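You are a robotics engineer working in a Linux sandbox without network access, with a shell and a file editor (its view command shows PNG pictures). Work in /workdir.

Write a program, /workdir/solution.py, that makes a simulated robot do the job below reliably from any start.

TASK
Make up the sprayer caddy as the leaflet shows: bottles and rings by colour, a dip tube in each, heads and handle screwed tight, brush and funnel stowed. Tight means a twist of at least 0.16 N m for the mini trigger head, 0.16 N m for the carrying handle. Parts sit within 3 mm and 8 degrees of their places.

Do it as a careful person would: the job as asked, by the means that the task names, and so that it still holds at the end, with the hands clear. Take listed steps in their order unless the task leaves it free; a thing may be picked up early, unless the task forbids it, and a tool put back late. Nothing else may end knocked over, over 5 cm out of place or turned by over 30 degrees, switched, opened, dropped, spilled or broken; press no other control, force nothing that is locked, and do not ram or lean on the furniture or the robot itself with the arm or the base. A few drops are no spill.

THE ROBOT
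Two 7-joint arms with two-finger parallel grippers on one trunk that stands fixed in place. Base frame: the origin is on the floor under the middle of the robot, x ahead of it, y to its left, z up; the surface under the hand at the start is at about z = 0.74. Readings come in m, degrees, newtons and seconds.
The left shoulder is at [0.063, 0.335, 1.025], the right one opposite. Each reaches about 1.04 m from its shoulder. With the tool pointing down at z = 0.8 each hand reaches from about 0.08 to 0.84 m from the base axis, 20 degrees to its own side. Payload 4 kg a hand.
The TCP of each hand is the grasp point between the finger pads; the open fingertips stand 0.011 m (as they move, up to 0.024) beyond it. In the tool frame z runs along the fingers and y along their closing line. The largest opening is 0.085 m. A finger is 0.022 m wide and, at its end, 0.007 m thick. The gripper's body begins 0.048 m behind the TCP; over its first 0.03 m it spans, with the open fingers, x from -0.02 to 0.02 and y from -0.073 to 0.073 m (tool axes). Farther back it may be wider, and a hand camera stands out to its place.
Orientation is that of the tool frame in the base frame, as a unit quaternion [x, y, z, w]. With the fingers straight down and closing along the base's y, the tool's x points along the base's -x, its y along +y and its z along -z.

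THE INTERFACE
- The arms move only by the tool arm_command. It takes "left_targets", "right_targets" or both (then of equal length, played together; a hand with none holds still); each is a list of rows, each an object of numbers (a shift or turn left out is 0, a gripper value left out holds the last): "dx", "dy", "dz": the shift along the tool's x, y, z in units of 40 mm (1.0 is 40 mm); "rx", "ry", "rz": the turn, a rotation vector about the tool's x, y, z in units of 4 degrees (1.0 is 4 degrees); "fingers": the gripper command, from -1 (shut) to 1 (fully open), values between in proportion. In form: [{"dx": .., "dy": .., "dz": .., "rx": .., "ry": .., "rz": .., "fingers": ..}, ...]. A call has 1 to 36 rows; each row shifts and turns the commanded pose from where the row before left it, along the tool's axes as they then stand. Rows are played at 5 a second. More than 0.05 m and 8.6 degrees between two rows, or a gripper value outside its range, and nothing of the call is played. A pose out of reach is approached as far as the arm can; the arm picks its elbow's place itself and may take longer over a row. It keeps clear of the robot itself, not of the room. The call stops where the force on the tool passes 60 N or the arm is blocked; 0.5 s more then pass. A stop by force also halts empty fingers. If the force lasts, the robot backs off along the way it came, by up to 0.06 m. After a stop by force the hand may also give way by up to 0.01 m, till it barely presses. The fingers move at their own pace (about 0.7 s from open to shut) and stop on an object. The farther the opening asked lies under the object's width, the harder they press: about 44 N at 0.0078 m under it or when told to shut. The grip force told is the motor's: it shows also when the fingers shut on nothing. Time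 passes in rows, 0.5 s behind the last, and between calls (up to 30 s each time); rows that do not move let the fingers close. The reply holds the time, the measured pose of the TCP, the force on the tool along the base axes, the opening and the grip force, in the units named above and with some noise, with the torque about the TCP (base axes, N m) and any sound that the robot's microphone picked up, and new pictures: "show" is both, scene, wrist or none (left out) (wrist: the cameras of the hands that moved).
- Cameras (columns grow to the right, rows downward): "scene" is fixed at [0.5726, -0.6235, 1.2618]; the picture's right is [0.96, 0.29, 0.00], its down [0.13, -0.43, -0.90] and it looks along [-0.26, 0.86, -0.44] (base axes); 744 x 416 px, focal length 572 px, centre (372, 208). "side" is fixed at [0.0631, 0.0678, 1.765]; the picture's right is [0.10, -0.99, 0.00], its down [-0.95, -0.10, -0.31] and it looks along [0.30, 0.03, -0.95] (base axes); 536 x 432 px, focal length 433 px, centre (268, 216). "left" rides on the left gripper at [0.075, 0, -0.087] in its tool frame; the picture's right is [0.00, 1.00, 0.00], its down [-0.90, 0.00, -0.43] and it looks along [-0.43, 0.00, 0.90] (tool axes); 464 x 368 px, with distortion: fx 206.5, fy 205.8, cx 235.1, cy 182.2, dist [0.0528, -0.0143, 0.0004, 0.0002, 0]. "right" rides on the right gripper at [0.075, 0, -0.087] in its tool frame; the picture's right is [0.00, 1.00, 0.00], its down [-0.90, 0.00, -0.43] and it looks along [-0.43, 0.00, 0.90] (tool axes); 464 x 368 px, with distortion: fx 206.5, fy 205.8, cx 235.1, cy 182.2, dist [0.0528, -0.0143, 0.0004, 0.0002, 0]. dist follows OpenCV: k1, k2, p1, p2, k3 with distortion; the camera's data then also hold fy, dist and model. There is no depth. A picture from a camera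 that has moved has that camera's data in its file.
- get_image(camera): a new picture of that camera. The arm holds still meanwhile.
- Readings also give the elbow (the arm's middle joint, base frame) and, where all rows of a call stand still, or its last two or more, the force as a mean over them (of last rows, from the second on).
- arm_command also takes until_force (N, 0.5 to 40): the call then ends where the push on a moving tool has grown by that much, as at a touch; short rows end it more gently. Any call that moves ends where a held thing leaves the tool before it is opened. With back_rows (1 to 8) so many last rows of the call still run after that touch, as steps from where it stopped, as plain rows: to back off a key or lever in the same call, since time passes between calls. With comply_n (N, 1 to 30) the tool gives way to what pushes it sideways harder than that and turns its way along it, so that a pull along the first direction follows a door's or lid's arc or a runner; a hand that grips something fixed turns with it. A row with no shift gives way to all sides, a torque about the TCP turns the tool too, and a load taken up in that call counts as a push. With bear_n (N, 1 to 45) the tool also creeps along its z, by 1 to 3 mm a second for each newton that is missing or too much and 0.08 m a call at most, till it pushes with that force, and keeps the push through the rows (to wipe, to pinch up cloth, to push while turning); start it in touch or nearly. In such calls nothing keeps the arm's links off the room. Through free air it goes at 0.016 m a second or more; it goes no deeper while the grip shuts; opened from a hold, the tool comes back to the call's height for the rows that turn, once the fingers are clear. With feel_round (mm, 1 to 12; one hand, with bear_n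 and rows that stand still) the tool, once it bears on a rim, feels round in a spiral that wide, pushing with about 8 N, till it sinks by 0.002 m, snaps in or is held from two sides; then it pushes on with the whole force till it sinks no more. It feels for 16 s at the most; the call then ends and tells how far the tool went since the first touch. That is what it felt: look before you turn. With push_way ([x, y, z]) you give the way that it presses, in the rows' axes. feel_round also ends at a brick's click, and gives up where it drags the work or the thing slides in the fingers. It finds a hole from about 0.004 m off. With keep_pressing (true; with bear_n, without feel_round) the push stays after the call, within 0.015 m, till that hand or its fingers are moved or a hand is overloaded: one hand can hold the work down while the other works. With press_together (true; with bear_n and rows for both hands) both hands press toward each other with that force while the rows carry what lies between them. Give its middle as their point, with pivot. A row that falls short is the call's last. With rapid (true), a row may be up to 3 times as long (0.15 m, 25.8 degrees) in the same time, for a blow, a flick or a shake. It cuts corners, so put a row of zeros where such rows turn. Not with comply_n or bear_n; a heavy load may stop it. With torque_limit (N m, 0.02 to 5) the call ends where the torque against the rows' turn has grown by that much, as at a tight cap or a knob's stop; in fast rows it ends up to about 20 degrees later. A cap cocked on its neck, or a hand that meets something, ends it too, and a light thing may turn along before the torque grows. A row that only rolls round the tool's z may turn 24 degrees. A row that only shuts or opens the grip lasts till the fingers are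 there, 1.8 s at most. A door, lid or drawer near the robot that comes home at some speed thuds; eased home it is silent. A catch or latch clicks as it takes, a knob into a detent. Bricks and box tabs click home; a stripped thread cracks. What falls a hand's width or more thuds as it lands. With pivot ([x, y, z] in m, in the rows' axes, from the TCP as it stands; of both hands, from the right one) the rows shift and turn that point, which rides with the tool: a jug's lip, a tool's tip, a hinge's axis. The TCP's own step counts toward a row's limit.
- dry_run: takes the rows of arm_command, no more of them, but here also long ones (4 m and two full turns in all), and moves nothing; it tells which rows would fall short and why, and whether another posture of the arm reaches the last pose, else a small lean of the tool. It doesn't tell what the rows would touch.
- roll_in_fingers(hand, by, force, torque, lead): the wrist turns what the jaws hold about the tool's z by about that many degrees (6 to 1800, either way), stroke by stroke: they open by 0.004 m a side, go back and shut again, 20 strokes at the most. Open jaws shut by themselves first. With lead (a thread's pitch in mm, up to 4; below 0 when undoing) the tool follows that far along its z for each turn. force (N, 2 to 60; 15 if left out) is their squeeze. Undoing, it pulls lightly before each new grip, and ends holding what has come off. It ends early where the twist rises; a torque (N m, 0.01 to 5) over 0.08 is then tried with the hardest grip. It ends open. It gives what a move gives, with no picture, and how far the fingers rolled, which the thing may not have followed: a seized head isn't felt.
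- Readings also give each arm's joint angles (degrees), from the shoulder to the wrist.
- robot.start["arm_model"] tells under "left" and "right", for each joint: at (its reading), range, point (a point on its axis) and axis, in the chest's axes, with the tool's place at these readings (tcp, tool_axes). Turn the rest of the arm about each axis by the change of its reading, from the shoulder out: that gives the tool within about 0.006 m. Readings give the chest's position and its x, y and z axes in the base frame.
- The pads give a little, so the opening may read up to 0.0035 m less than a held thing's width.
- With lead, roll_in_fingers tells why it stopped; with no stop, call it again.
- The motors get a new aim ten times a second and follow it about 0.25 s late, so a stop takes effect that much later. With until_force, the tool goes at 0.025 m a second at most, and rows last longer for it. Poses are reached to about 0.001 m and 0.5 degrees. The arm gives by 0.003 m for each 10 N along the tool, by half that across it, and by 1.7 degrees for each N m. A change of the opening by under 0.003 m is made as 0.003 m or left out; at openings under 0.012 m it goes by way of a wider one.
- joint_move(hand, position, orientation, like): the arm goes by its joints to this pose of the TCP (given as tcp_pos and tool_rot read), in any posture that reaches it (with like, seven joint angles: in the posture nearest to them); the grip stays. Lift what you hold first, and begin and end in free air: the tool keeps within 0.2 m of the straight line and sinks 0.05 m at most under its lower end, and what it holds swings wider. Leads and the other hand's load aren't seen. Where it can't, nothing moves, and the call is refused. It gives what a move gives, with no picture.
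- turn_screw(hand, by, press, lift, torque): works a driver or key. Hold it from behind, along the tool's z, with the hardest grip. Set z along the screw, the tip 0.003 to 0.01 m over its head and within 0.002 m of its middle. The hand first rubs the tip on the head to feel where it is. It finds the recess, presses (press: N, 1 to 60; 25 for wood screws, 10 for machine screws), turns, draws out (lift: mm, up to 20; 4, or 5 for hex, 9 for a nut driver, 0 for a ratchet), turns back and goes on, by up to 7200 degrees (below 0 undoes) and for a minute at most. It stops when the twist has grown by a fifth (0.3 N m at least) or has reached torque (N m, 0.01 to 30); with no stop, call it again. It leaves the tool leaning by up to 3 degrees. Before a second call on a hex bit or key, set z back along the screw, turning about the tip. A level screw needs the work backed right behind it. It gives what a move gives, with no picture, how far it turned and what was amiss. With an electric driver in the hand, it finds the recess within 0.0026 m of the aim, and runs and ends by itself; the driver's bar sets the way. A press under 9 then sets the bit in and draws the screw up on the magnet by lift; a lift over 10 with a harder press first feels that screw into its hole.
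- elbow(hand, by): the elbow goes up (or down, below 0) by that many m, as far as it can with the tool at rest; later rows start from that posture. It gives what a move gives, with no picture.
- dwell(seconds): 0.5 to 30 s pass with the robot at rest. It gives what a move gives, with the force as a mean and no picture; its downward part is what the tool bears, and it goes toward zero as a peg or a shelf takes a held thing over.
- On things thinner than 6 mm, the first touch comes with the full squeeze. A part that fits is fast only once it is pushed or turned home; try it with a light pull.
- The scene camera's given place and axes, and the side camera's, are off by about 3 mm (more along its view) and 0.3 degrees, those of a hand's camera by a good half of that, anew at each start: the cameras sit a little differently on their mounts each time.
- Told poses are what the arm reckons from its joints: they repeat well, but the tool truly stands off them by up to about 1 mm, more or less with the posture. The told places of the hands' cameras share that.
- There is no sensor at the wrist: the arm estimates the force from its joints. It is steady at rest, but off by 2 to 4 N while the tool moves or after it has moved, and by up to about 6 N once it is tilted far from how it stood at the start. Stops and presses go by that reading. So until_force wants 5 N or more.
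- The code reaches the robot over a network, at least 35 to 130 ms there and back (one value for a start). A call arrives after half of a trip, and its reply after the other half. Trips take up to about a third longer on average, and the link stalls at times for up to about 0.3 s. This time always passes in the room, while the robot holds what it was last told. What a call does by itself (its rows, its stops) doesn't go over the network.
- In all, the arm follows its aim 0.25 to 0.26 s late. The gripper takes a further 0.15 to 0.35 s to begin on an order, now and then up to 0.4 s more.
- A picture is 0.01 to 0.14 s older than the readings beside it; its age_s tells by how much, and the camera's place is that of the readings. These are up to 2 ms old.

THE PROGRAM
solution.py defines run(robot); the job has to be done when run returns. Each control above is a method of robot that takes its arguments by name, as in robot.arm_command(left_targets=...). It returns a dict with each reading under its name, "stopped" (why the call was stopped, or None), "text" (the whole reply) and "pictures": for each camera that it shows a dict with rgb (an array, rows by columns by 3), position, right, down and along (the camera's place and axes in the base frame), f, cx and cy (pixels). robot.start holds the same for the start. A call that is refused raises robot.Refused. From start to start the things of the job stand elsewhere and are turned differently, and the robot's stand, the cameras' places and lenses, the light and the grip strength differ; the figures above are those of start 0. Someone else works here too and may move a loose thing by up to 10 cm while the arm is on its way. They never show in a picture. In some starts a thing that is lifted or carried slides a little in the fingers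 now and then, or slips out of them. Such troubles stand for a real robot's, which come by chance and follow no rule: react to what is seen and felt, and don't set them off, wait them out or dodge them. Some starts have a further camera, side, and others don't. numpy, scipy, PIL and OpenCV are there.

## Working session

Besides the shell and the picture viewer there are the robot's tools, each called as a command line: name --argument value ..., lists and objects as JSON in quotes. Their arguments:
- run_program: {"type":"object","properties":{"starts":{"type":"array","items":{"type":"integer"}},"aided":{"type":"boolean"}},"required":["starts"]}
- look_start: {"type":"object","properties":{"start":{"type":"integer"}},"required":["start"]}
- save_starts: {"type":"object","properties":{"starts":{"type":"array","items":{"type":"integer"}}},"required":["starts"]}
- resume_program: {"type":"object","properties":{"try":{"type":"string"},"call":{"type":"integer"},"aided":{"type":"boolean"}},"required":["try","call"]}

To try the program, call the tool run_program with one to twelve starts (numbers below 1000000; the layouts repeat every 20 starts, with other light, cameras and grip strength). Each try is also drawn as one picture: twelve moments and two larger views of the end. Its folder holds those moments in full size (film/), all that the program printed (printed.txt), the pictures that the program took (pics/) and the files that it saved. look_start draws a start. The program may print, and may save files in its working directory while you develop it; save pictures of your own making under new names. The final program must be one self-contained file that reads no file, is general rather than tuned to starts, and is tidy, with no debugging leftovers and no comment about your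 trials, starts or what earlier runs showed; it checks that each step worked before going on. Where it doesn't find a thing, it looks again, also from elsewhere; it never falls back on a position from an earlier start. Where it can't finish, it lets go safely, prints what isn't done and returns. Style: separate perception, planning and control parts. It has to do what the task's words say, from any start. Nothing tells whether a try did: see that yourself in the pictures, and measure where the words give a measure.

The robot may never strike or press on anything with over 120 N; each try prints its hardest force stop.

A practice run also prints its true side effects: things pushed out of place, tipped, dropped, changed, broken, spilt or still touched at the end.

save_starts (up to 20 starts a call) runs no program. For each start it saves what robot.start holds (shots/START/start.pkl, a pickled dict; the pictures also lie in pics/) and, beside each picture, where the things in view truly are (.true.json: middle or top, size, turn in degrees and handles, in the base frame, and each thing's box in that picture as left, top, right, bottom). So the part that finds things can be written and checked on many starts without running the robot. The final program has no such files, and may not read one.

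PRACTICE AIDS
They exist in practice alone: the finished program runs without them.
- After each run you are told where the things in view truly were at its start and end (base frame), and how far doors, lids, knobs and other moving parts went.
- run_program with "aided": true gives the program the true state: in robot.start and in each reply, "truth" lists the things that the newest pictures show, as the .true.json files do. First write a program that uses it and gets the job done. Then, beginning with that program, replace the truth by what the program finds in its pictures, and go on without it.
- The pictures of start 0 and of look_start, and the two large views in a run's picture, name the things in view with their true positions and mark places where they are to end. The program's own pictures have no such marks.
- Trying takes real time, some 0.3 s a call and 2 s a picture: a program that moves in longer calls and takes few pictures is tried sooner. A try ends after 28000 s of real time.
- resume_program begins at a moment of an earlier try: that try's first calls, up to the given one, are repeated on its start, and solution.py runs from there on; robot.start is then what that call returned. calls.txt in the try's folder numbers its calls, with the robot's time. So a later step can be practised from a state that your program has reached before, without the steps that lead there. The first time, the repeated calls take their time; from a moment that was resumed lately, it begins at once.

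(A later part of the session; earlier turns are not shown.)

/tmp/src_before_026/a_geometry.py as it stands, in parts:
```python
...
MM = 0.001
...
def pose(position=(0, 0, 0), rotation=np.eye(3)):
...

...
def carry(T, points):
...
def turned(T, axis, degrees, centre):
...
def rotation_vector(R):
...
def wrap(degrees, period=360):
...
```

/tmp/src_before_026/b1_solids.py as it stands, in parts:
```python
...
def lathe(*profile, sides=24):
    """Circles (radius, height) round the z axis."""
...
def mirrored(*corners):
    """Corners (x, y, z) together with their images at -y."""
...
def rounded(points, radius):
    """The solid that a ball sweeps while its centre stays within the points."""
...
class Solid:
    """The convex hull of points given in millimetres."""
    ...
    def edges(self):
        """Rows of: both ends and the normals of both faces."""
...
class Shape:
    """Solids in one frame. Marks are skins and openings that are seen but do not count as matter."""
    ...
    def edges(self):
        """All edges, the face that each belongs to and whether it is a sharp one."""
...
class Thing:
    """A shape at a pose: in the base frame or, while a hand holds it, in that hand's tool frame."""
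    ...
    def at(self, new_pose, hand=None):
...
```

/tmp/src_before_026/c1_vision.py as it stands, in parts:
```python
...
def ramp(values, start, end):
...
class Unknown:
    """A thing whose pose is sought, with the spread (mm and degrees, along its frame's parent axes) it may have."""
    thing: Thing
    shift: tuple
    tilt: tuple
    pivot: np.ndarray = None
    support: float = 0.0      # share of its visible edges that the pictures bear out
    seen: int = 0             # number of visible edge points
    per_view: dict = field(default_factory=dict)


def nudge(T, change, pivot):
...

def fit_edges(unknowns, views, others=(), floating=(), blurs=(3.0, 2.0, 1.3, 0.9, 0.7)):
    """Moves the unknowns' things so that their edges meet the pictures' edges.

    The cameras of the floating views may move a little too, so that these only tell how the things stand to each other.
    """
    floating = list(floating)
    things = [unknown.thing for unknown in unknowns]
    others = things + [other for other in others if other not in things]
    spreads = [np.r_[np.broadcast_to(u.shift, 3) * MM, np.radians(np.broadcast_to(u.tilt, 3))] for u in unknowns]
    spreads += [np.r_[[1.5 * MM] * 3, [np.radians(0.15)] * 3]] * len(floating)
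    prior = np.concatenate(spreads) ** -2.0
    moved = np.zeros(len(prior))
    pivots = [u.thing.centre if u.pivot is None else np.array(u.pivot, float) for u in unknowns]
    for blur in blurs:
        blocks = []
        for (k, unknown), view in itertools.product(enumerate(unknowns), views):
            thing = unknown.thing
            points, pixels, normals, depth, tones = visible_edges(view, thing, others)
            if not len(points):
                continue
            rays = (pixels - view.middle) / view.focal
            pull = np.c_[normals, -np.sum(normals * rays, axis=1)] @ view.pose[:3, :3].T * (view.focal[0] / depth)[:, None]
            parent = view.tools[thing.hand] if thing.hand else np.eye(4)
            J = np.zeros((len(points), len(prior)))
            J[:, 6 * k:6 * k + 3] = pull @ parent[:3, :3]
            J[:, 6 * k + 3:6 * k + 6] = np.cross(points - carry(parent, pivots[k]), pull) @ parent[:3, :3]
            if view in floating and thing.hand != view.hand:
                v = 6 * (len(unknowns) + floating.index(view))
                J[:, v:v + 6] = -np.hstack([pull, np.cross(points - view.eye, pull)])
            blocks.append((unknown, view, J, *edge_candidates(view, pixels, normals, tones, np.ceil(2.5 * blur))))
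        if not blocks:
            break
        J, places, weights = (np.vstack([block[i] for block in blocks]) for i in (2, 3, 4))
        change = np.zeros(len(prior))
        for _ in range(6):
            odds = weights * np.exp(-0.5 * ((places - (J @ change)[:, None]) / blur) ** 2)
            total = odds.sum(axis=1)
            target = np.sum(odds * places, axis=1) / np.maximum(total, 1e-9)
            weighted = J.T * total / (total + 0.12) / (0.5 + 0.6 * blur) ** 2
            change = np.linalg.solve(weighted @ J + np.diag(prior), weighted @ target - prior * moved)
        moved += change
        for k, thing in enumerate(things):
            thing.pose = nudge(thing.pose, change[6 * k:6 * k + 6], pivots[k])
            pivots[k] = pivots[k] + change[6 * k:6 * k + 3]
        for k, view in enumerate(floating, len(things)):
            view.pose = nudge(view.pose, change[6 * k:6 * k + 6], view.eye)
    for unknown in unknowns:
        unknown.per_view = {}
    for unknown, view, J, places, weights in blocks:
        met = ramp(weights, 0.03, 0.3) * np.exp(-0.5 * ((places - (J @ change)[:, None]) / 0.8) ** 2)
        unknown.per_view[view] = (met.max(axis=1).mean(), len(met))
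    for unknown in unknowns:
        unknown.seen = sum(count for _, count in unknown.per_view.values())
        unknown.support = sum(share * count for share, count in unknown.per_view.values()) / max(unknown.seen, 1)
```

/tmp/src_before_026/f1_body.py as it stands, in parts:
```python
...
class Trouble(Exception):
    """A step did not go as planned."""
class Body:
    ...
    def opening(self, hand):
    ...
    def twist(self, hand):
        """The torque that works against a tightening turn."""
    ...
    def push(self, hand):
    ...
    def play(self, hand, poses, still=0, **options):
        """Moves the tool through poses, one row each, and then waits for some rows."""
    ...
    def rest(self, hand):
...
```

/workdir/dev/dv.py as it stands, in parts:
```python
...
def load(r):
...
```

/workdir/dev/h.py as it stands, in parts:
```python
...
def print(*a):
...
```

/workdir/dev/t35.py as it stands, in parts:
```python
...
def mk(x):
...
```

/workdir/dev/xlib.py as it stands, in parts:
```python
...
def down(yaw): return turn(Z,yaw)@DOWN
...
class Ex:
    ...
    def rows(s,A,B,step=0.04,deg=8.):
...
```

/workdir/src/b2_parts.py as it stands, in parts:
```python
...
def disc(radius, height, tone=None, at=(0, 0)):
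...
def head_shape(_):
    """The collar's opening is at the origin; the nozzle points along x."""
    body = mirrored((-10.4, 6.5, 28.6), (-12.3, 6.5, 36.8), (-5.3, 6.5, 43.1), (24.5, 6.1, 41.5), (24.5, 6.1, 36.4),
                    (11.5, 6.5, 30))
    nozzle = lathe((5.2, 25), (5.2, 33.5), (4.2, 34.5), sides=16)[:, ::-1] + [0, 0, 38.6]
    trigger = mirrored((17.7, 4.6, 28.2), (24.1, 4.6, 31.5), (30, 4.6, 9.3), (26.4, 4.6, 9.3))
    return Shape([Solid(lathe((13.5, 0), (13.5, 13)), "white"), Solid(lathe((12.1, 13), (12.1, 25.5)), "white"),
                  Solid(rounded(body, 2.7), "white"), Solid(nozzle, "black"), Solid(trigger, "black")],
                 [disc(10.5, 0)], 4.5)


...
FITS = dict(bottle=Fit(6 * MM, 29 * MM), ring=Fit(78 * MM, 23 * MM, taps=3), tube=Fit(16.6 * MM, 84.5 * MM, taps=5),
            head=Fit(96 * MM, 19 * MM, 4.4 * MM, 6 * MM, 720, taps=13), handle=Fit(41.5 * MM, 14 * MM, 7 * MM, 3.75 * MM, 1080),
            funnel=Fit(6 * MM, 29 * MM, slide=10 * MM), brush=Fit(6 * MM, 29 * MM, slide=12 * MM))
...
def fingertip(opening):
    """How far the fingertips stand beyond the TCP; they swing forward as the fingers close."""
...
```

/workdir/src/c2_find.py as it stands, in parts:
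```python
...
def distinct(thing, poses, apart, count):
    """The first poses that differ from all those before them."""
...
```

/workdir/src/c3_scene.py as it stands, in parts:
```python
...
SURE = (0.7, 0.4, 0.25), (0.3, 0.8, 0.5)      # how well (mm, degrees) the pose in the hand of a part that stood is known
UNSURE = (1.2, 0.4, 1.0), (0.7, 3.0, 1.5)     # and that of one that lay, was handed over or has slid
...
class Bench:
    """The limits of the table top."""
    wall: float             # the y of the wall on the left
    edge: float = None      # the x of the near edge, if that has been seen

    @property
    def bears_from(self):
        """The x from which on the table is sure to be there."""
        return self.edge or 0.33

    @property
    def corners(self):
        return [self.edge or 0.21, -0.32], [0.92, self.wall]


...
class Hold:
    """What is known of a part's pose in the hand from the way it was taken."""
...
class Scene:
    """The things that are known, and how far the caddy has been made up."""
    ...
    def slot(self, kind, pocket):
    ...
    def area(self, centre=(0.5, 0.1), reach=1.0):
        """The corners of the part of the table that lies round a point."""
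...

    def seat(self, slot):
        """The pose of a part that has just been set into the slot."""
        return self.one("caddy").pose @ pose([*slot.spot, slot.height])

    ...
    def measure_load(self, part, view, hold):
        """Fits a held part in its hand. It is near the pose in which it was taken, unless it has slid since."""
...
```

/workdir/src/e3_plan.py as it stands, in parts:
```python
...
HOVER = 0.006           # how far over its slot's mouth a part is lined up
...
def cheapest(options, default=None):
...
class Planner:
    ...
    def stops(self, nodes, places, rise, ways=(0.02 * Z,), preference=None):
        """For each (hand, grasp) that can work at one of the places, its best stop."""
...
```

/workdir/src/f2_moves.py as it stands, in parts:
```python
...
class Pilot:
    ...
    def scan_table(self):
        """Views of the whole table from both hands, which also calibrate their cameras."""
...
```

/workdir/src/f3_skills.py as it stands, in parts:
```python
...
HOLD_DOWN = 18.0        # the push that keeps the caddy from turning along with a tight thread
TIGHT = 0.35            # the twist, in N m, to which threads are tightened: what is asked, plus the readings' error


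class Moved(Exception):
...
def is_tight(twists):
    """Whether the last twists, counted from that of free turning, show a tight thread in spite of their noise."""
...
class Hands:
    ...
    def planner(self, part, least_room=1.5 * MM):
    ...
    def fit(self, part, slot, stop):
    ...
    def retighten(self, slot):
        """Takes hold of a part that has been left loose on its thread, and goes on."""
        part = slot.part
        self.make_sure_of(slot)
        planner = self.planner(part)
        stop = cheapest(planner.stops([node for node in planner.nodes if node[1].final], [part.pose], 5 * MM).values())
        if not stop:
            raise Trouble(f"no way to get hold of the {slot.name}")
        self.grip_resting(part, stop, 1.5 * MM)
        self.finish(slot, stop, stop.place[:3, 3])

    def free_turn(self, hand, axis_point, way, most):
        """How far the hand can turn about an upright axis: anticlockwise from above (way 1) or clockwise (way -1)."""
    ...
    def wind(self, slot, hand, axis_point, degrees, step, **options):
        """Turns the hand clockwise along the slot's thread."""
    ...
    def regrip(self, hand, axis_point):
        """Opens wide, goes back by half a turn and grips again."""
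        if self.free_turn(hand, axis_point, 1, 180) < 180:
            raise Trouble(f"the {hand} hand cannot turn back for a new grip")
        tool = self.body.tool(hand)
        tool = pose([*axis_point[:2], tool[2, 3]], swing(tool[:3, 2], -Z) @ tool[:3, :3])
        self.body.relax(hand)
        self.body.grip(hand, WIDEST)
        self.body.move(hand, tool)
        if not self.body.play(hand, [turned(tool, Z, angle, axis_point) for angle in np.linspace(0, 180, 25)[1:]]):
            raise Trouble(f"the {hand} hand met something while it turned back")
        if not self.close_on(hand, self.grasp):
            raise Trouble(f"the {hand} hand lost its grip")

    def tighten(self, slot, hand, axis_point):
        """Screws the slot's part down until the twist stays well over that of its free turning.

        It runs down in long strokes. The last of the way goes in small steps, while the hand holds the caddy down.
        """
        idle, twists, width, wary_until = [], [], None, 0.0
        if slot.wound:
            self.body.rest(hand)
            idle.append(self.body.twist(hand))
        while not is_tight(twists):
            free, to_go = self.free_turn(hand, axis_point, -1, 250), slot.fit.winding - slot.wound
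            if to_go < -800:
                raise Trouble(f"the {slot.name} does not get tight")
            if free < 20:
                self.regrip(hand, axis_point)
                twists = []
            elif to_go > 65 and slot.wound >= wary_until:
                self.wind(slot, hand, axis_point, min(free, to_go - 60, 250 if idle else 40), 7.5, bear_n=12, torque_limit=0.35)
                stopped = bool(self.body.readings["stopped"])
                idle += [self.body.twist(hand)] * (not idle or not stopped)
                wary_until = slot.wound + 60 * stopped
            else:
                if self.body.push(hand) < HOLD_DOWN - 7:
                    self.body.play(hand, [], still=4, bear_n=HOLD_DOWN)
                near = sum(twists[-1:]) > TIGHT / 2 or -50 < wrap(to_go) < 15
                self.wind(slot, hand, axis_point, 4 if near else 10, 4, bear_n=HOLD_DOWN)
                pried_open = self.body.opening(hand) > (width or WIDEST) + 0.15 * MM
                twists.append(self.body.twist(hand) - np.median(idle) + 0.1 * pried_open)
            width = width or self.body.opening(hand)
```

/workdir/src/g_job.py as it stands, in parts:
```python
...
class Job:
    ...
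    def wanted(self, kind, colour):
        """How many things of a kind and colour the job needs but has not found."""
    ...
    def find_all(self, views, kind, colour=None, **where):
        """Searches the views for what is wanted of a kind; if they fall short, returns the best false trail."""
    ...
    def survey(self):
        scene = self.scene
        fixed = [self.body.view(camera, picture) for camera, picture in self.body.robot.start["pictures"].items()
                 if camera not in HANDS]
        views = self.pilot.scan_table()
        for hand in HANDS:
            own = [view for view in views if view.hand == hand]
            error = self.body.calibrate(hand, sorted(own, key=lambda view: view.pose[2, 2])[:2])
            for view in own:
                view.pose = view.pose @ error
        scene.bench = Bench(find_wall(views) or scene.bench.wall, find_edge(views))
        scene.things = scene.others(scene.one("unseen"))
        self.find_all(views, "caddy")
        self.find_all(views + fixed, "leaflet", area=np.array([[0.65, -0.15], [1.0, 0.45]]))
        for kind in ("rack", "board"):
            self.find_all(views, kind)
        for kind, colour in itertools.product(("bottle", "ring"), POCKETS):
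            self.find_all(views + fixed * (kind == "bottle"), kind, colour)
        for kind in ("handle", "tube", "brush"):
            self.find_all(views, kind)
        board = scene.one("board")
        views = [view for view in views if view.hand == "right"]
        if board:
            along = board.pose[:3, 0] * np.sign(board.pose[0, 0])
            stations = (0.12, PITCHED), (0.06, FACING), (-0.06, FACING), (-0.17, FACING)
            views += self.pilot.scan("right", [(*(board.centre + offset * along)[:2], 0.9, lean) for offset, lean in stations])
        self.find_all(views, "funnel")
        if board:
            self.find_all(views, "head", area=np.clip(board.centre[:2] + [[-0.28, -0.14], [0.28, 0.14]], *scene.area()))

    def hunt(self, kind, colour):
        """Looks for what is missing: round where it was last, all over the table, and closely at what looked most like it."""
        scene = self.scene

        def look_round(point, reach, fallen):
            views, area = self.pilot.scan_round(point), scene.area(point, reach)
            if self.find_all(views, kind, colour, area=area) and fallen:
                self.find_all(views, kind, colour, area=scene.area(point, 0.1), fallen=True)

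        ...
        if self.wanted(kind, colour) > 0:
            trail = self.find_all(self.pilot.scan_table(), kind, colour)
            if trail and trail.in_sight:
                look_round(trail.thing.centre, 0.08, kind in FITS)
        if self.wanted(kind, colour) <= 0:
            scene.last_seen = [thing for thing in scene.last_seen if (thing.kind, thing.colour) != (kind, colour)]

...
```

View /workdir/v/m.png

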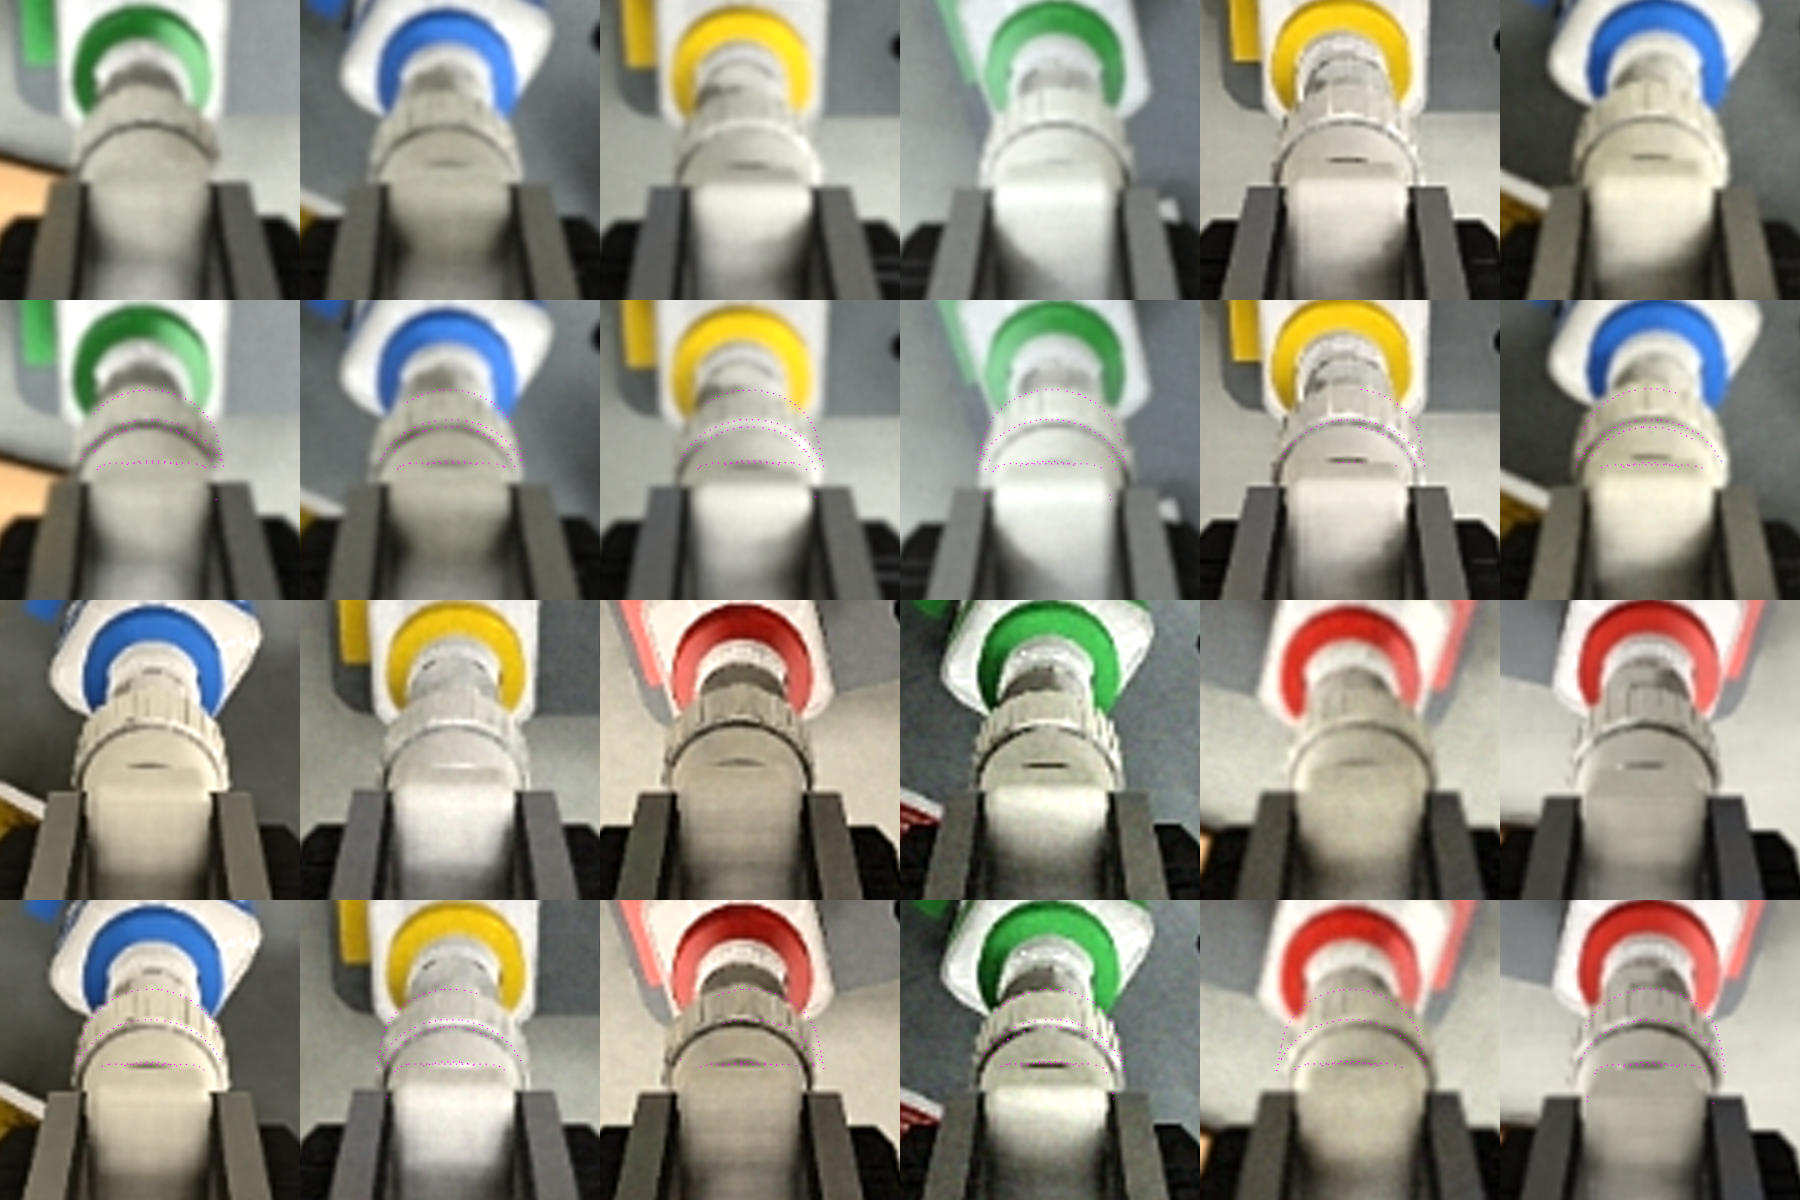

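```bash
cd /workdir; cat > dev/t48.py <<'E'
from cp import *
from t35 import mk
import dv
G=pickle.load(open('/workdir/dev/heads26.pkl','rb'))
S=[(g,[mk(x) for x in g['raw']]) for g in G if g['how']=='stand' and g['taps'] and g['taps'][0]<=2]
def shape(ro=None,ri=None,ch=0,top=25.5,back=0,zc=13,zi=None):
    body = mirrored((-10.4+back, 6.5, 28.6), (-12.3+back, 6.5, 36.8), (-5.3, 6.5, 43.1), (24.5, 6.1, 41.5), (24.5, 6.1, 36.4),(11.5, 6.5, 30))
    nozzle = lathe((5.2, 25), (5.2, 33.5), (4.2, 34.5), sides=16)[:, ::-1] + [0, 0, 38.6]
    trigger = mirrored((17.7, 4.6, 28.2), (24.1, 4.6, 31.5), (30, 4.6, 9.3), (26.4, 4.6, 9.3))
    collar=lathe((13.5,0),(13.5,zc-ch),(13.5-ch,zc)) if ch else lathe((13.5,0),(13.5,zc))
    marks=[disc(10.5,0)]+([disc(ro,zc)] if ro else [])+([disc(ri,zi or zc)] if ri else [])
    return Shape([Solid(collar,"white"),Solid(lathe((12.1,zc),(12.1,top)),"white"),Solid(rounded(body,2.7),"white"),Solid(nozzle,"black"),Solid(trigger,"black")],marks,4.5)
def test(name,sh):
    E=[]
    for g,V in S:
        for v in V:
            part=[t for t in v.things if t.hand][0]; others=[t for t in v.things if t is not part]
            for t0 in (0,5,-5):
                pinch=(fingertip(v.openings[part.hand])-5*MM)*Z
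                th=Thing('head',sh,turned(g['first'].copy(),Y,t0,pinch),None,part.hand); u=Unknown(th,(.5,.5,4),(.7,10,1),pinch)
                fit_edges([u],[v],others,blurs=(3,2,1.3,.9,.7))
                E.append([*(th.pose[:3,3]-g['first'][:3,3])*1000,np.degrees(rotation_vector(th.pose[:3,:3]@g['first'][:3,:3].T))[1],u.support])
    E=np.array(E); print(name,len(E),'med',np.median(E,0).round(2),'sd',E.std(0).round(2),'|tilt|>4:',(np.abs(E[:,3])>4).mean().round(2),flush=True)
if __name__=='__main__':
    for kw in eval(sys.argv[1]): test(kw,shape(**kw))
E
cd dev; time python3 t48.py "[{},dict(ri=12.15),dict(ch=.5,ro=13.1,ri=12.15,zi=13.6),dict(ch=.5,ro=13.1,ri=12.15,zi=14.4),dict(ch=.5,ro=12.7,ri=12.15,zi=14.4),dict(ch=.5,ro=12.7,ri=12.15,zi=15.2),dict(ri=12.15,zi=14.4),dict(ch=.5)]"
```

```text
{} 102 med [ 0.33  0.01 -0.41  1.24  0.78] sd [2.12 0.86 1.01 3.9  0.08] |tilt|>4: 0.06
{'ri': 12.15} 102 med [ 0.24  0.02 -0.28  1.22  0.79] sd [1.36 0.89 0.82 2.72 0.07] |tilt|>4: 0.02
{'ch': 0.5, 'ro': 13.1, 'ri': 12.15, 'zi': 13.6} 102 med [ 0.51  0.06 -0.44  1.29  0.81] sd [1.08 0.93 0.73 2.   0.07] |tilt|>4: 0.01
{'ch': 0.5, 'ro': 13.1, 'ri': 12.15, 'zi': 14.4} 102 med [ 0.65  0.08 -0.6   1.28  0.81] sd [1.12 0.93 0.72 2.04 0.06] |tilt|>4: 0.01
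{'ch': 0.5, 'ro': 12.7, 'ri': 12.15, 'zi': 14.4} 102 med [ 0.89  0.05 -0.7   1.17  0.77] sd [0.52 0.89 0.61 0.68 0.06] |tilt|>4: 0.0
{'ch': 0.5, 'ro': 12.7, 'ri': 12.15, 'zi': 15.2} 102 med [ 1.01  0.04 -0.84  0.8   0.78] sd [0.57 0.91 0.62 0.74 0.06] |tilt|>4: 0.0
{'ri': 12.15, 'zi': 14.4} 102 med [ 0.51 -0.02 -0.38  1.25  0.79] sd [1.04 0.92 0.72 1.98 0.06] |tilt|>4: 0.01
{'ch': 0.5} 102 med [ 0.51 -0.13 -0.38  1.16  0.75] sd [2.62 0.83 1.11 4.53 0.09] |tilt|>4: 0.09
real	0m15.242s
user	0m15.141s
sys	0m0.096s
```

```bash
cd /workdir/dev; sed -i 's/def shape(ro=None,ri=None,ch=0,top=25.5,back=0,zc=13,zi=None):/def shape(ro=12.7,ri=12.15,ch=.5,top=25.5,back=0,zc=13,zi=14.4,r0=13.5,r1=13.5,z0=0):/; s/collar=lathe((13.5,0),(13.5,zc-ch),(13.5-ch,zc)) if ch/collar=lathe((r0,z0),(r1,zc-ch),(r1-ch,zc)) if ch/' t48.py; time python3 t48.py "[dict(r0=13.8,r1=13.8),dict(r0=14,r1=13.8),dict(r0=13.8,r1=13.8,ro=13,zi=14),dict(r0=13.8,r1=13.8,ro=12.9,zi=14.6),dict(r0=13.8,r1=13.8,ro=12.9,zi=14.6,top=25),dict(r0=13.8,r1=13.8,ro=12.9,zi=14.6,top=26),dict(r0=13.8,r1=13.8,ro=12.9,zi=14.6,back=.5),dict(r0=13.8,r1=13.8,ro=12.9,zi=14.6,back=-.5),dict(r0=13.8,r1=13.8,ro=12.9,zi=14.6,back=1),dict(r0=14,r1=14,ro=13,zi=14.4,back=.5),dict(r0=14,r1=14,ro=13,zi=14.,ch=.8),dict(r0=13.8,r1=13.8,ro=13.1,zi=14.6)]"
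```

```text
{'r0': 13.8, 'r1': 13.8} 102 med [ 0.45  0.01 -0.38  0.29  0.77] sd [0.67 0.89 0.7  0.89 0.06] |tilt|>4: 0.02
{'r0': 14, 'r1': 13.8} 102 med [ 0.01  0.02 -0.11 -0.37  0.76] sd [0.68 0.89 0.71 0.93 0.06] |tilt|>4: 0.0
{'r0': 13.8, 'r1': 13.8, 'ro': 13, 'zi': 14} 102 med [ 0.18  0.04 -0.22  0.44  0.81] sd [0.49 0.93 0.58 0.62 0.07] |tilt|>4: 0.0
{'r0': 13.8, 'r1': 13.8, 'ro': 12.9, 'zi': 14.6} 102 med [ 0.37  0.   -0.33  0.24  0.79] sd [0.64 0.92 0.67 0.82 0.06] |tilt|>4: 0.0
{'r0': 13.8, 'r1': 13.8, 'ro': 12.9, 'zi': 14.6, 'top': 25} 102 med [ 0.37  0.01 -0.25  0.3   0.79] sd [0.68 0.93 0.69 0.85 0.06] |tilt|>4: 0.03
{'r0': 13.8, 'r1': 13.8, 'ro': 12.9, 'zi': 14.6, 'top': 26} 102 med [ 0.39 -0.01 -0.33  0.29  0.8 ] sd [0.62 0.93 0.64 0.8  0.06] |tilt|>4: 0.0
{'r0': 13.8, 'r1': 13.8, 'ro': 12.9, 'zi': 14.6, 'back': 0.5} 102 med [ 0.17  0.05 -0.17 -0.25  0.8 ] sd [1.15 0.93 0.8  2.01 0.07] |tilt|>4: 0.02
{'r0': 13.8, 'r1': 13.8, 'ro': 12.9, 'zi': 14.6, 'back': -0.5} 102 med [ 0.33  0.02 -0.38  0.03  0.8 ] sd [0.75 0.92 0.7  1.1  0.06] |tilt|>4: 0.03
{'r0': 13.8, 'r1': 13.8, 'ro': 12.9, 'zi': 14.6, 'back': 1} 102 med [-0.01  0.04 -0.13 -0.94  0.8 ] sd [0.61 0.93 0.67 0.78 0.07] |tilt|>4: 0.0
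{'r0': 14, 'r1': 14, 'ro': 13, 'zi': 14.4, 'back': 0.5} 102 med [-0.23  0.02  0.01 -0.81  0.81] sd [0.62 0.93 0.67 0.77 0.06] |tilt|>4: 0.0
{'r0': 14, 'r1': 14, 'ro': 13, 'zi': 14.0, 'ch': 0.8} 102 med [-0.13 -0.03 -0.05 -0.14  0.8 ] sd [0.62 0.93 0.66 0.78 0.06] |tilt|>4: 0.0
{'r0': 13.8, 'r1': 13.8, 'ro': 13.1, 'zi': 14.6} 102 med [ 0.25  0.02 -0.31  0.23  0.81] sd [0.53 0.93 0.6  0.67 0.06] |tilt|>4: 0.0
real	0m23.281s
user	0m23.134s
sys	0m0.152s
```

```bash
cd /workdir; cp -r src /tmp/src_026; python3 - <<'E'
import re
p='src/b2_parts.py'; s=open(p).read()
old='''    return Shape([Solid(lathe((13.5, 0), (13.5, 13)), "white"), Solid(lathe((12.1, 13), (12.1, 25.5)), "white"),
                  Solid(rounded(body, 2.7), "white"), Solid(nozzle, "black"), Solid(trigger, "black")],
                 [disc(10.5, 0)], 4.5)
'''
new='''    seam = [disc(13, 13), disc(12.15, 14)]      # both sides of the dark gap over the collar
    return Shape([Solid(lathe((13.8, 0), (13.8, 12.5), (13.3, 13)), "white"), Solid(lathe((12.1, 13), (12.1, 25.5)), "white"),
                  Solid(rounded(body, 2.7), "white"), Solid(nozzle, "black"), Solid(trigger, "black")],
                 [disc(10.5, 0), *seam], 4.5)
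'''
assert old in s; open(p,'w').write(s.replace(old,new))
E
cat > dev/t49.py <<'E'
from cp import *
from t35 import mk
G=pickle.load(open('/workdir/dev/heads26.pkl','rb')); n=0
for g in G:
    hold=None; out=f"{g['run']} {g['how']} {g['taps']}"; show=bool(g['taps']) and g['taps'][0]>4
    for x in g['raw']:
        v=mk(x); old=[t for t in v.things if t.hand][0]
        if hold is None: part=old.at(g['first'].copy(),old.hand); hold=Hold(part.pose,SURE if g['how']=='stand' else UNSURE)
        sc=Scene(Bench(.5)); sc.things=[t for t in v.things if t is not old]+[part]; p0=hold.pose; r=sc.measure_load(part,v,hold); slid=hold.pose is not p0; n+=slid
        t=np.degrees(rotation_vector(part.pose[:3,:3]@g['first'][:3,:3].T))[1]; show|=abs(t)>2.5
        out+=f" | s{r.support:.2f}{'*'*slid} {(part.pose[:3,3]*1000-[0,0,53.4]).round(1)} t{t:.1f}"
    if show: print(out[:330].replace('  ',' '))
print(n,len(G))
E
cd dev; python3 t49.py
```

```text
025_start0 over [1] | s0.73 [-4.  0.2 2.1] t-3.5 | s0.83 [-5.6 0.6 1.9] t-7.7 | s0.82 [-5.7 0.7 1.7] t-8.0
025_start0 stand [13, 13] | s0.84* [1.8 0.9 2.8] t2.8 | s0.85 [1.1 1.1 3.4] t3.3 | s0.84 [2.7 0.6 2.4] t4.7 | s0.78 [2.9 1.1 2.2] t5.3
025_start1 stand [1] | s0.66 [-0.1 -0.9 0.2] t0.3 | s0.64* [ 2.8 0.6 -2.3] t2.9
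025_start2 stand [5] | s0.81 [ 1.4 -1.4 -0.1] t-0.2 | s0.83 [ 1.4 -1. -0.2] t-0.2
025_start4 over [8] | s0.83 [-0.1 0.4 0.7] t0.7 | s0.74* [ 1.4 0.2 -1.9] t3.7
025_start5 over [2] | s0.84 [-1.7 -1.1 -0.1] t-1.5 | s0.82* [-2.6 0.1 -0.6] t-2.9
025_start6 over [1] | s0.79 [-2.1 -0.3 0.8] t-2.5 | s0.79 [-2.4 -0.2 -0. ] t-2.9
025_start7 over [13, 7] | s0.80 [-0.5 -0.1 -0.8] t-1.3 | s0.80 [-0.4 -0.9 -0.1] t-0.4 | s0.76 [-0. -1. -0.3] t-1.0 | s0.81 [-1. -0.9 -0.5] t-1.4 | s0.82 [-0.7 -1.2 -0.3] t-0.8
025_start8 stand [13, 13] | s0.76 [-0.4 -0.9 -0.5] t0.7 | s0.75 [-0.1 -1. -0.5] t0.7 | s0.70 [ 0.6 -0.4 -0.2] t0.4 | s0.64 [ 1. -0.6 -0.1] t0.3
025_start9 over [4] | s0.75 [-2.2 -0.5 1.9] t-1.7 | s0.76* [-2. -1.5 2.4] t-4.9 | s0.75 [-2.2 -1.5 2.5] t-5.4 | s0.76 [-2.4 -1.3 2.1] t-5.7
025_start9 over [2] | s0.68 [ 3.7 -0.3 -1.9] t6.7 | s0.73 [ 4.6 0.8 -3. ] t6.8
025_start9 over [5] | s0.85 [-0.5 -0.3 -1. ] t-0.9 | s0.72* [ 0.1 -1.5 -0.5] t-1.3
026_start10 over [8] | s0.76 [ 2.5 0.2 -1. ] t4.6 | s0.71* [ 2.5 -1.2 -0.8] t3.6 | s0.71 [ 2.9 -0.9 -1. ] t5.0
026_start11 over [9] | s0.86 [-0.5 0.7 -0.8] t-0.5 | s0.84 [ 0.1 0.5 -0.6] t-0.1
026_start11 over [14, 14] | s0.76 [ 1.3 -0.2 -0.7] t1.7 | s0.82* [ 0.3 -0.3 -0.8] t3.3 | s0.79 [ 0.6 -0.5 -1.2] t3.7 | s0.77 [ 0.2 -0.1 -1.1] t2.3 | s0.75 [ 0.8 -0.2 -1. ] t2.2 | s0.76 [ 1.3 -0.6 -0.8] t2.6 | s0.83 [ 0.8 -0.6 -0.7] t2.7
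026_start11 stand [6] | s0.82 [0.7 1. 0.1] t0.2 | s0.79 [ 1.4 0.6 -0. ] t0.4
026_start12 over [10] | s0.85 [ 2.5 -0.4 -3.7] t-2.4 | s0.77* [ 3. -1.3 -3.8] t-2.8
026_start13 over [5] | s0.85 [-0.1 -0.4 -1.5] t-0.6 | s0.84* [-0.9 0.6 -2.5] t-1.7
026_start14 over [14, 14] | s0.66 [ 0.5 0.3 -1.7] t0.0 | s0.71* [-0.4 -0.1 -1.4] t1.6 | s0.71 [-0.6 -0.5 -1.6] t1.1 | s0.68 [-0. -0.2 -1.4] t1.8 | s0.71 [ 0.3 -0. -1.7] t1.9 | s0.68 [-0.2 0. -1.4] t0.7 | s0.72 [-0.5 -0.9 -1.2] t0.7
026_start14 stand [14, 14] | s0.67* [ 2. -1.3 0.7] t1.2 | s0.63 [ 2.2 -1.2 0.5] t0.7 | s0.65 [ 3.1 -1.3 0.3] t4.8 | s0.63 [ 3.7 -0.1 -0.3] t1.8 | s0.55* [10.5 0.9 -5.8] t12.7 | s0.61 [10.8 0.7 -5.9] t14.0 | s0.59 [11.4 0.6 -6.5] t14.5
026_start14 over [2] | s0.74 [ 4.9 1.5 -2.3] t6.6 | s0.75 [ 6.4 1.6 -3.2] t7.8
026_start14 stand [14, 14] | s0.74 [-0.  1.3 -0.6] t0.2 | s0.71* [-1.3 -0.3 -0.6] t0.6 | s0.69 [-1.9 -0.3 -0.3] t-0.1 | s0.59 [ 1.3 -0.2 -2.3] t7.6 | s0.79* [-1.2 -0.5 -0.6] t0.4
026_start14 stand [8] | s0.82* [11.3 0.1 -5.6] t26.4 | s0.72 [11.4 0. -5.7] t27.1
026_start15 over [6] | s0.82 [-0.6 -0.3 -0. ] t-1.8 | s0.80* [-1.5 -0.7 0. ] t0.1
026_start15 over [7] | s0.82 [ 0.4 0.7 -0.8] t1.0 | s0.76* [ 1.3 -0.2 0.4] t1.7
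026_start16 over [2] | s0.74 [1.4 0.1 2.4] t5.0 | s0.71 [1.5 0.6 1.9] t4.1
026_start16 stand [14] | s0.75 [-0.2 0.2 -0. ] t1.1 | s0.59 [ 0.3 -0.1 0.2] t-0.2
026_start16 over [1] | s0.58 [-4.1 -1.  1.5] t-6.1 | s0.68 [-1.7 0.1 4.2] t-1.7 | s0.65 [-1.5 -0.1 4.2] t-2.7 | s0.70 [-1.8 -0.2 4.3] t-1.0
026_start16 over [1] | s0.70 [-2.7 -1.1 0. ] t-2.7 | s0.71* [-1.4 -0.  0.1] t-2.1
026_start18 over [14, 7] | s0.81 [ 3.5 0.6 -2.9] t6.6 | s0.85 [ 4.  1. -2.7] t6.7 | s0.80 [ 5.2 0.1 -0.3] t7.6 | s0.82 [ 5.7 0.3 -0.6] t8.3
026_start18 over [1] | s0.71 [ 0.1 0.4 -0.6] t-0.9 | s0.78 [ 3.3 -0.1 2.2] t3.1 | s0.81 [3.4 0. 2.5] t2.4
38 82
```

```bash
cd /workdir; python3 - <<'E'
def sub(p,old,new):
    s=open(p).read(); assert s.count(old)==1,(p,old,s.count(old)); open(p,'w').write(s.replace(old,new))
p='src/f3_skills.py'
sub(p,'''        stop = cheapest(planner.stops([node for node in planner.nodes if node[1].final], [part.pose], 5 * MM).values())
''','''        nodes, rise = [node for node in planner.nodes if node[1].final], slot.fit.depth + slot.fit.thread + HOVER
        stop = cheapest(planner.stops(nodes, [part.pose], rise).values())
''')
sub(p,'''        """Opens wide, goes back by half a turn and grips again."""
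        if self.free_turn(hand, axis_point, 1, 180) < 180:
            raise Trouble(f"the {hand} hand cannot turn back for a new grip")
        tool = self.body.tool(hand)
''','''        """Opens wide, stands upright, goes back by half a turn if there is room for that, and grips again."""
        tool = self.body.tool(hand)
''')
sub(p,'''        if not self.body.play(hand, [turned(tool, Z, angle, axis_point) for angle in np.linspace(0, 180, 25)[1:]]):
            raise Trouble(f"the {hand} hand met something while it turned back")
''','''        if self.free_turn(hand, axis_point, 1, 180) == 180:
            if not self.body.play(hand, [turned(tool, Z, angle, axis_point) for angle in np.linspace(0, 180, 25)[1:]]):
                raise Trouble(f"the {hand} hand met something while it turned back")
        elif self.free_turn(hand, axis_point, -1, 40) < 40:
            raise Trouble(f"the {hand} hand has no room to turn")
''')
s=open(p).read(); i=s.index('    def tighten(self')
s=s[:i]+'''    def tighten(self, slot, hand, axis_point):
        """Screws the slot's part down until the twist stays well over that of its free turning.

        It runs down in long strokes. The last of the way goes in small steps, while the hand holds the caddy down.
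        A twist that comes before the thread's end counts only if it also pries the fingers open.
        """
        self.body.rest(hand)
        idle, twists, width, wary_until = [0.0, self.body.twist(hand)], [], self.body.opening(hand), 0.0
        pried_open = False
        while not (is_tight(twists) and (pried_open or slot.to_go < LAST_TURN)):
            free = self.free_turn(hand, axis_point, -1, 250)
            if slot.to_go < -800:
                raise Trouble(f"the {slot.name} does not get tight")
            if free < 20:
                self.regrip(hand, axis_point)
                twists, width = [], self.body.opening(hand)
            elif slot.to_go > LAST_TURN and slot.wound >= wary_until:
                stroke = min(free, slot.to_go - LAST_TURN + 5, 250 if slot.wound else 40)
                self.wind(slot, hand, axis_point, stroke, 7.5, bear_n=12, torque_limit=0.35)
                if self.body.readings["stopped"]:
                    wary_until = slot.wound + 60
                else:
                    idle, twists, width = idle + [self.body.twist(hand)], [], self.body.opening(hand)
            else:
                if self.body.push(hand) < HOLD_DOWN - 7:
                    self.body.play(hand, [], still=4, bear_n=HOLD_DOWN)
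                near = sum(twists[-1:]) > TIGHT / 2 or -50 < wrap(slot.to_go) < 15
                self.wind(slot, hand, axis_point, 4 if near else 10, 4, bear_n=HOLD_DOWN)
                pried_open = self.body.opening(hand) > width + 0.15 * MM
                twists.append(self.body.twist(hand) - np.median(idle[-5:]) + 0.1 * pried_open)
'''
open(p,'w').write(s)
sub(p,'''what is asked, plus the readings' error
''','''what is asked, plus the readings' error
LAST_TURN = 65.0        # the last degrees of a thread, which are taken in small steps
''')
sub('src/b2_parts.py','''    @property
    def sunk(self):''','''    @property
    def to_go(self):
        """The turn that is left to the end of the thread."""
        return self.fit.winding - self.wound

    @property
    def sunk(self):''')
p='src/c1_vision.py'
sub(p,'''others=(), floating=(), blurs=(3.0, 2.0, 1.3, 0.9, 0.7)):
    """Moves the unknowns' things so that their edges meet the pictures' edges.

    The cameras of the floating views may move a little too, so that these only tell how the things stand to each other.
    """
    floating = list(floating)
''','''others=(), blurs=(3.0, 2.0, 1.3, 0.9, 0.7)):
    """Moves the unknowns' things so that their edges meet the pictures' edges, from coarse to fine."""
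''')
sub(p,'''    spreads += [np.r_[[1.5 * MM] * 3, [np.radians(0.15)] * 3]] * len(floating)
''','')
sub(p,'''            if view in floating and thing.hand != view.hand:
                v = 6 * (len(unknowns) + floating.index(view))
                J[:, v:v + 6] = -np.hstack([pull, np.cross(points - view.eye, pull)])
''','')
sub(p,'''        for k, view in enumerate(floating, len(things)):
            view.pose = nudge(view.pose, change[6 * k:6 * k + 6], view.eye)
    for unknown in unknowns:
        unknown.per_view = {}
    for unknown, view, J, places, weights in blocks:
        met = ramp(weights, 0.03, 0.3) * np.exp(-0.5 * ((places - (J @ change)[:, None]) / 0.8) ** 2)
        unknown.per_view[view] = (met.max(axis=1).mean(), len(met))
    for unknown in unknowns:
        unknown.seen = sum(count for _, count in unknown.per_view.values())
        unknown.support = sum(share * count for share, count in unknown.per_view.values()) / max(unknown.seen, 1)
''','''    for unknown in unknowns:
        met = [ramp(weights, 0.03, 0.3) * np.exp(-0.5 * ((places - (J @ change)[:, None]) / 0.8) ** 2)
               for owner, J, places, weights in blocks if owner is unknown]
        unknown.seen = sum(len(rows) for rows in met)
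        unknown.support = sum(rows.max(axis=1).sum() for rows in met) / max(unknown.seen, 1)
''')
sub(p,"blocks.append((unknown, view, J, *edge","blocks.append((unknown, J, *edge")
sub(p,"for i in (2, 3, 4))","for i in (1, 2, 3))")
sub(p,"    per_view: dict = field(default_factory=dict)\n","")
p='src/g_job.py'
sub(p,'''            trail = self.find_all(self.pilot.scan_table(), kind, colour)
            if trail and trail.in_sight:
                look_round(trail.thing.centre, 0.08, kind in FITS)
''','''            views = self.pilot.scan_table()
            trails = [self.find_all(views, kind, colour, area=area) for area in [scene.area(), *scene.tiles()]]
            trails = sorted((trail for trail in trails if trail and trail.in_sight), key=lambda trail: -trail.quality)
            for place in distinct(trails[0].thing, [trail.thing.pose for trail in trails], 0.1, 2) if trails else ():
                if self.wanted(kind, colour) > 0:
                    look_round(carry(place, trails[0].thing.shape.centre), 0.08, kind in FITS)
''')
sub('src/c3_scene.py','''    def seat(self, slot):''','''    def tiles(self):
        """Nine areas that cover the table between them."""
        low, high = self.area()
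        return [self.area(low + (high - low) * share, 0.16) for share in itertools.product((1 / 6, 1 / 2, 5 / 6), repeat=2)]

    def seat(self, slot):''')
E
grep -n "field\|per_view" src/*.py; grep -h "search handle" runs/02[56]*/log.txt | awk '$8=="True"' | cut -c1-100 | awk '{print $1,$6,$7,$9,$10,$11,$12,$13}' | tr '\n' ';'
```

```text
src/a_geometry.py:7:from dataclasses import dataclass, field, replace
41s m0.66 s0.73 [0.554 0.4073 0.7563] tilt 93;43s m0.61 s0.75 [0.6899 0.4212 0.7595] tilt 95;42s m0.61 s0.78 [0.6482 0.3814 0.7561] tilt 92;44s m0.66 s0.83 [0.734 0.4638 0.7576] tilt 93;39s m0.59 s0.82 [0.6548 0.4761 0.7558] tilt 96;40s m0.61 s0.63 [0.6463 0.3246 0.759 ] tilt;1438s m0.59 s0.75 [0.3999 0.2358 0.7564] tilt 95;40s m0.71 s0.75 [0.5908 0.3642 0.7574] tilt 93;46s m0.57 s0.80 [0.6578 0.4106 0.7556] tilt 93;1715s m0.54 s0.73 [0.3694 0.0739 0.7512] tilt 91;1756s m0.54 s0.73 [0.3693 0.0736 0.7514] tilt 91;1796s m0.55 s0.72 [0.3694 0.0739 0.7511] tilt 91;1888s m0.57 s0.75 [0.3741 0.0661 0.7514] tilt 91;40s m0.65 s0.84 [0.6584 0.3147 0.7571] tilt 93;39s m0.61 s0.82 [0.5869 0.4129 0.756 ] tilt;38s m0.51 s0.67 [0.6899 0.4143 0.7568] tilt 95;42s m0.60 s0.76 [0.6775 0.3781 0.7572] tilt 93;42s m0.70 s0.81 [0.5811 0.3736 0.7576] tilt 95;42s m0.64 s0.86 [0.5902 0.3561 0.7564] tilt 96;39s m0.67 s0.75 [0.7184 0.3413 0.7552] tilt 95;39s m0.45 s0.78 [0.6797 0.3909 0.7579] tilt 95;41s m0.62 s0.75 [0.7793 0.4725 0.7557] tilt 94;37s m0.77 s0.77 [0.5631 0.4203 0.7582] tilt 93;41s m0.63 s0.88 [0.7401 0.3931 0.755 ] tilt;
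```

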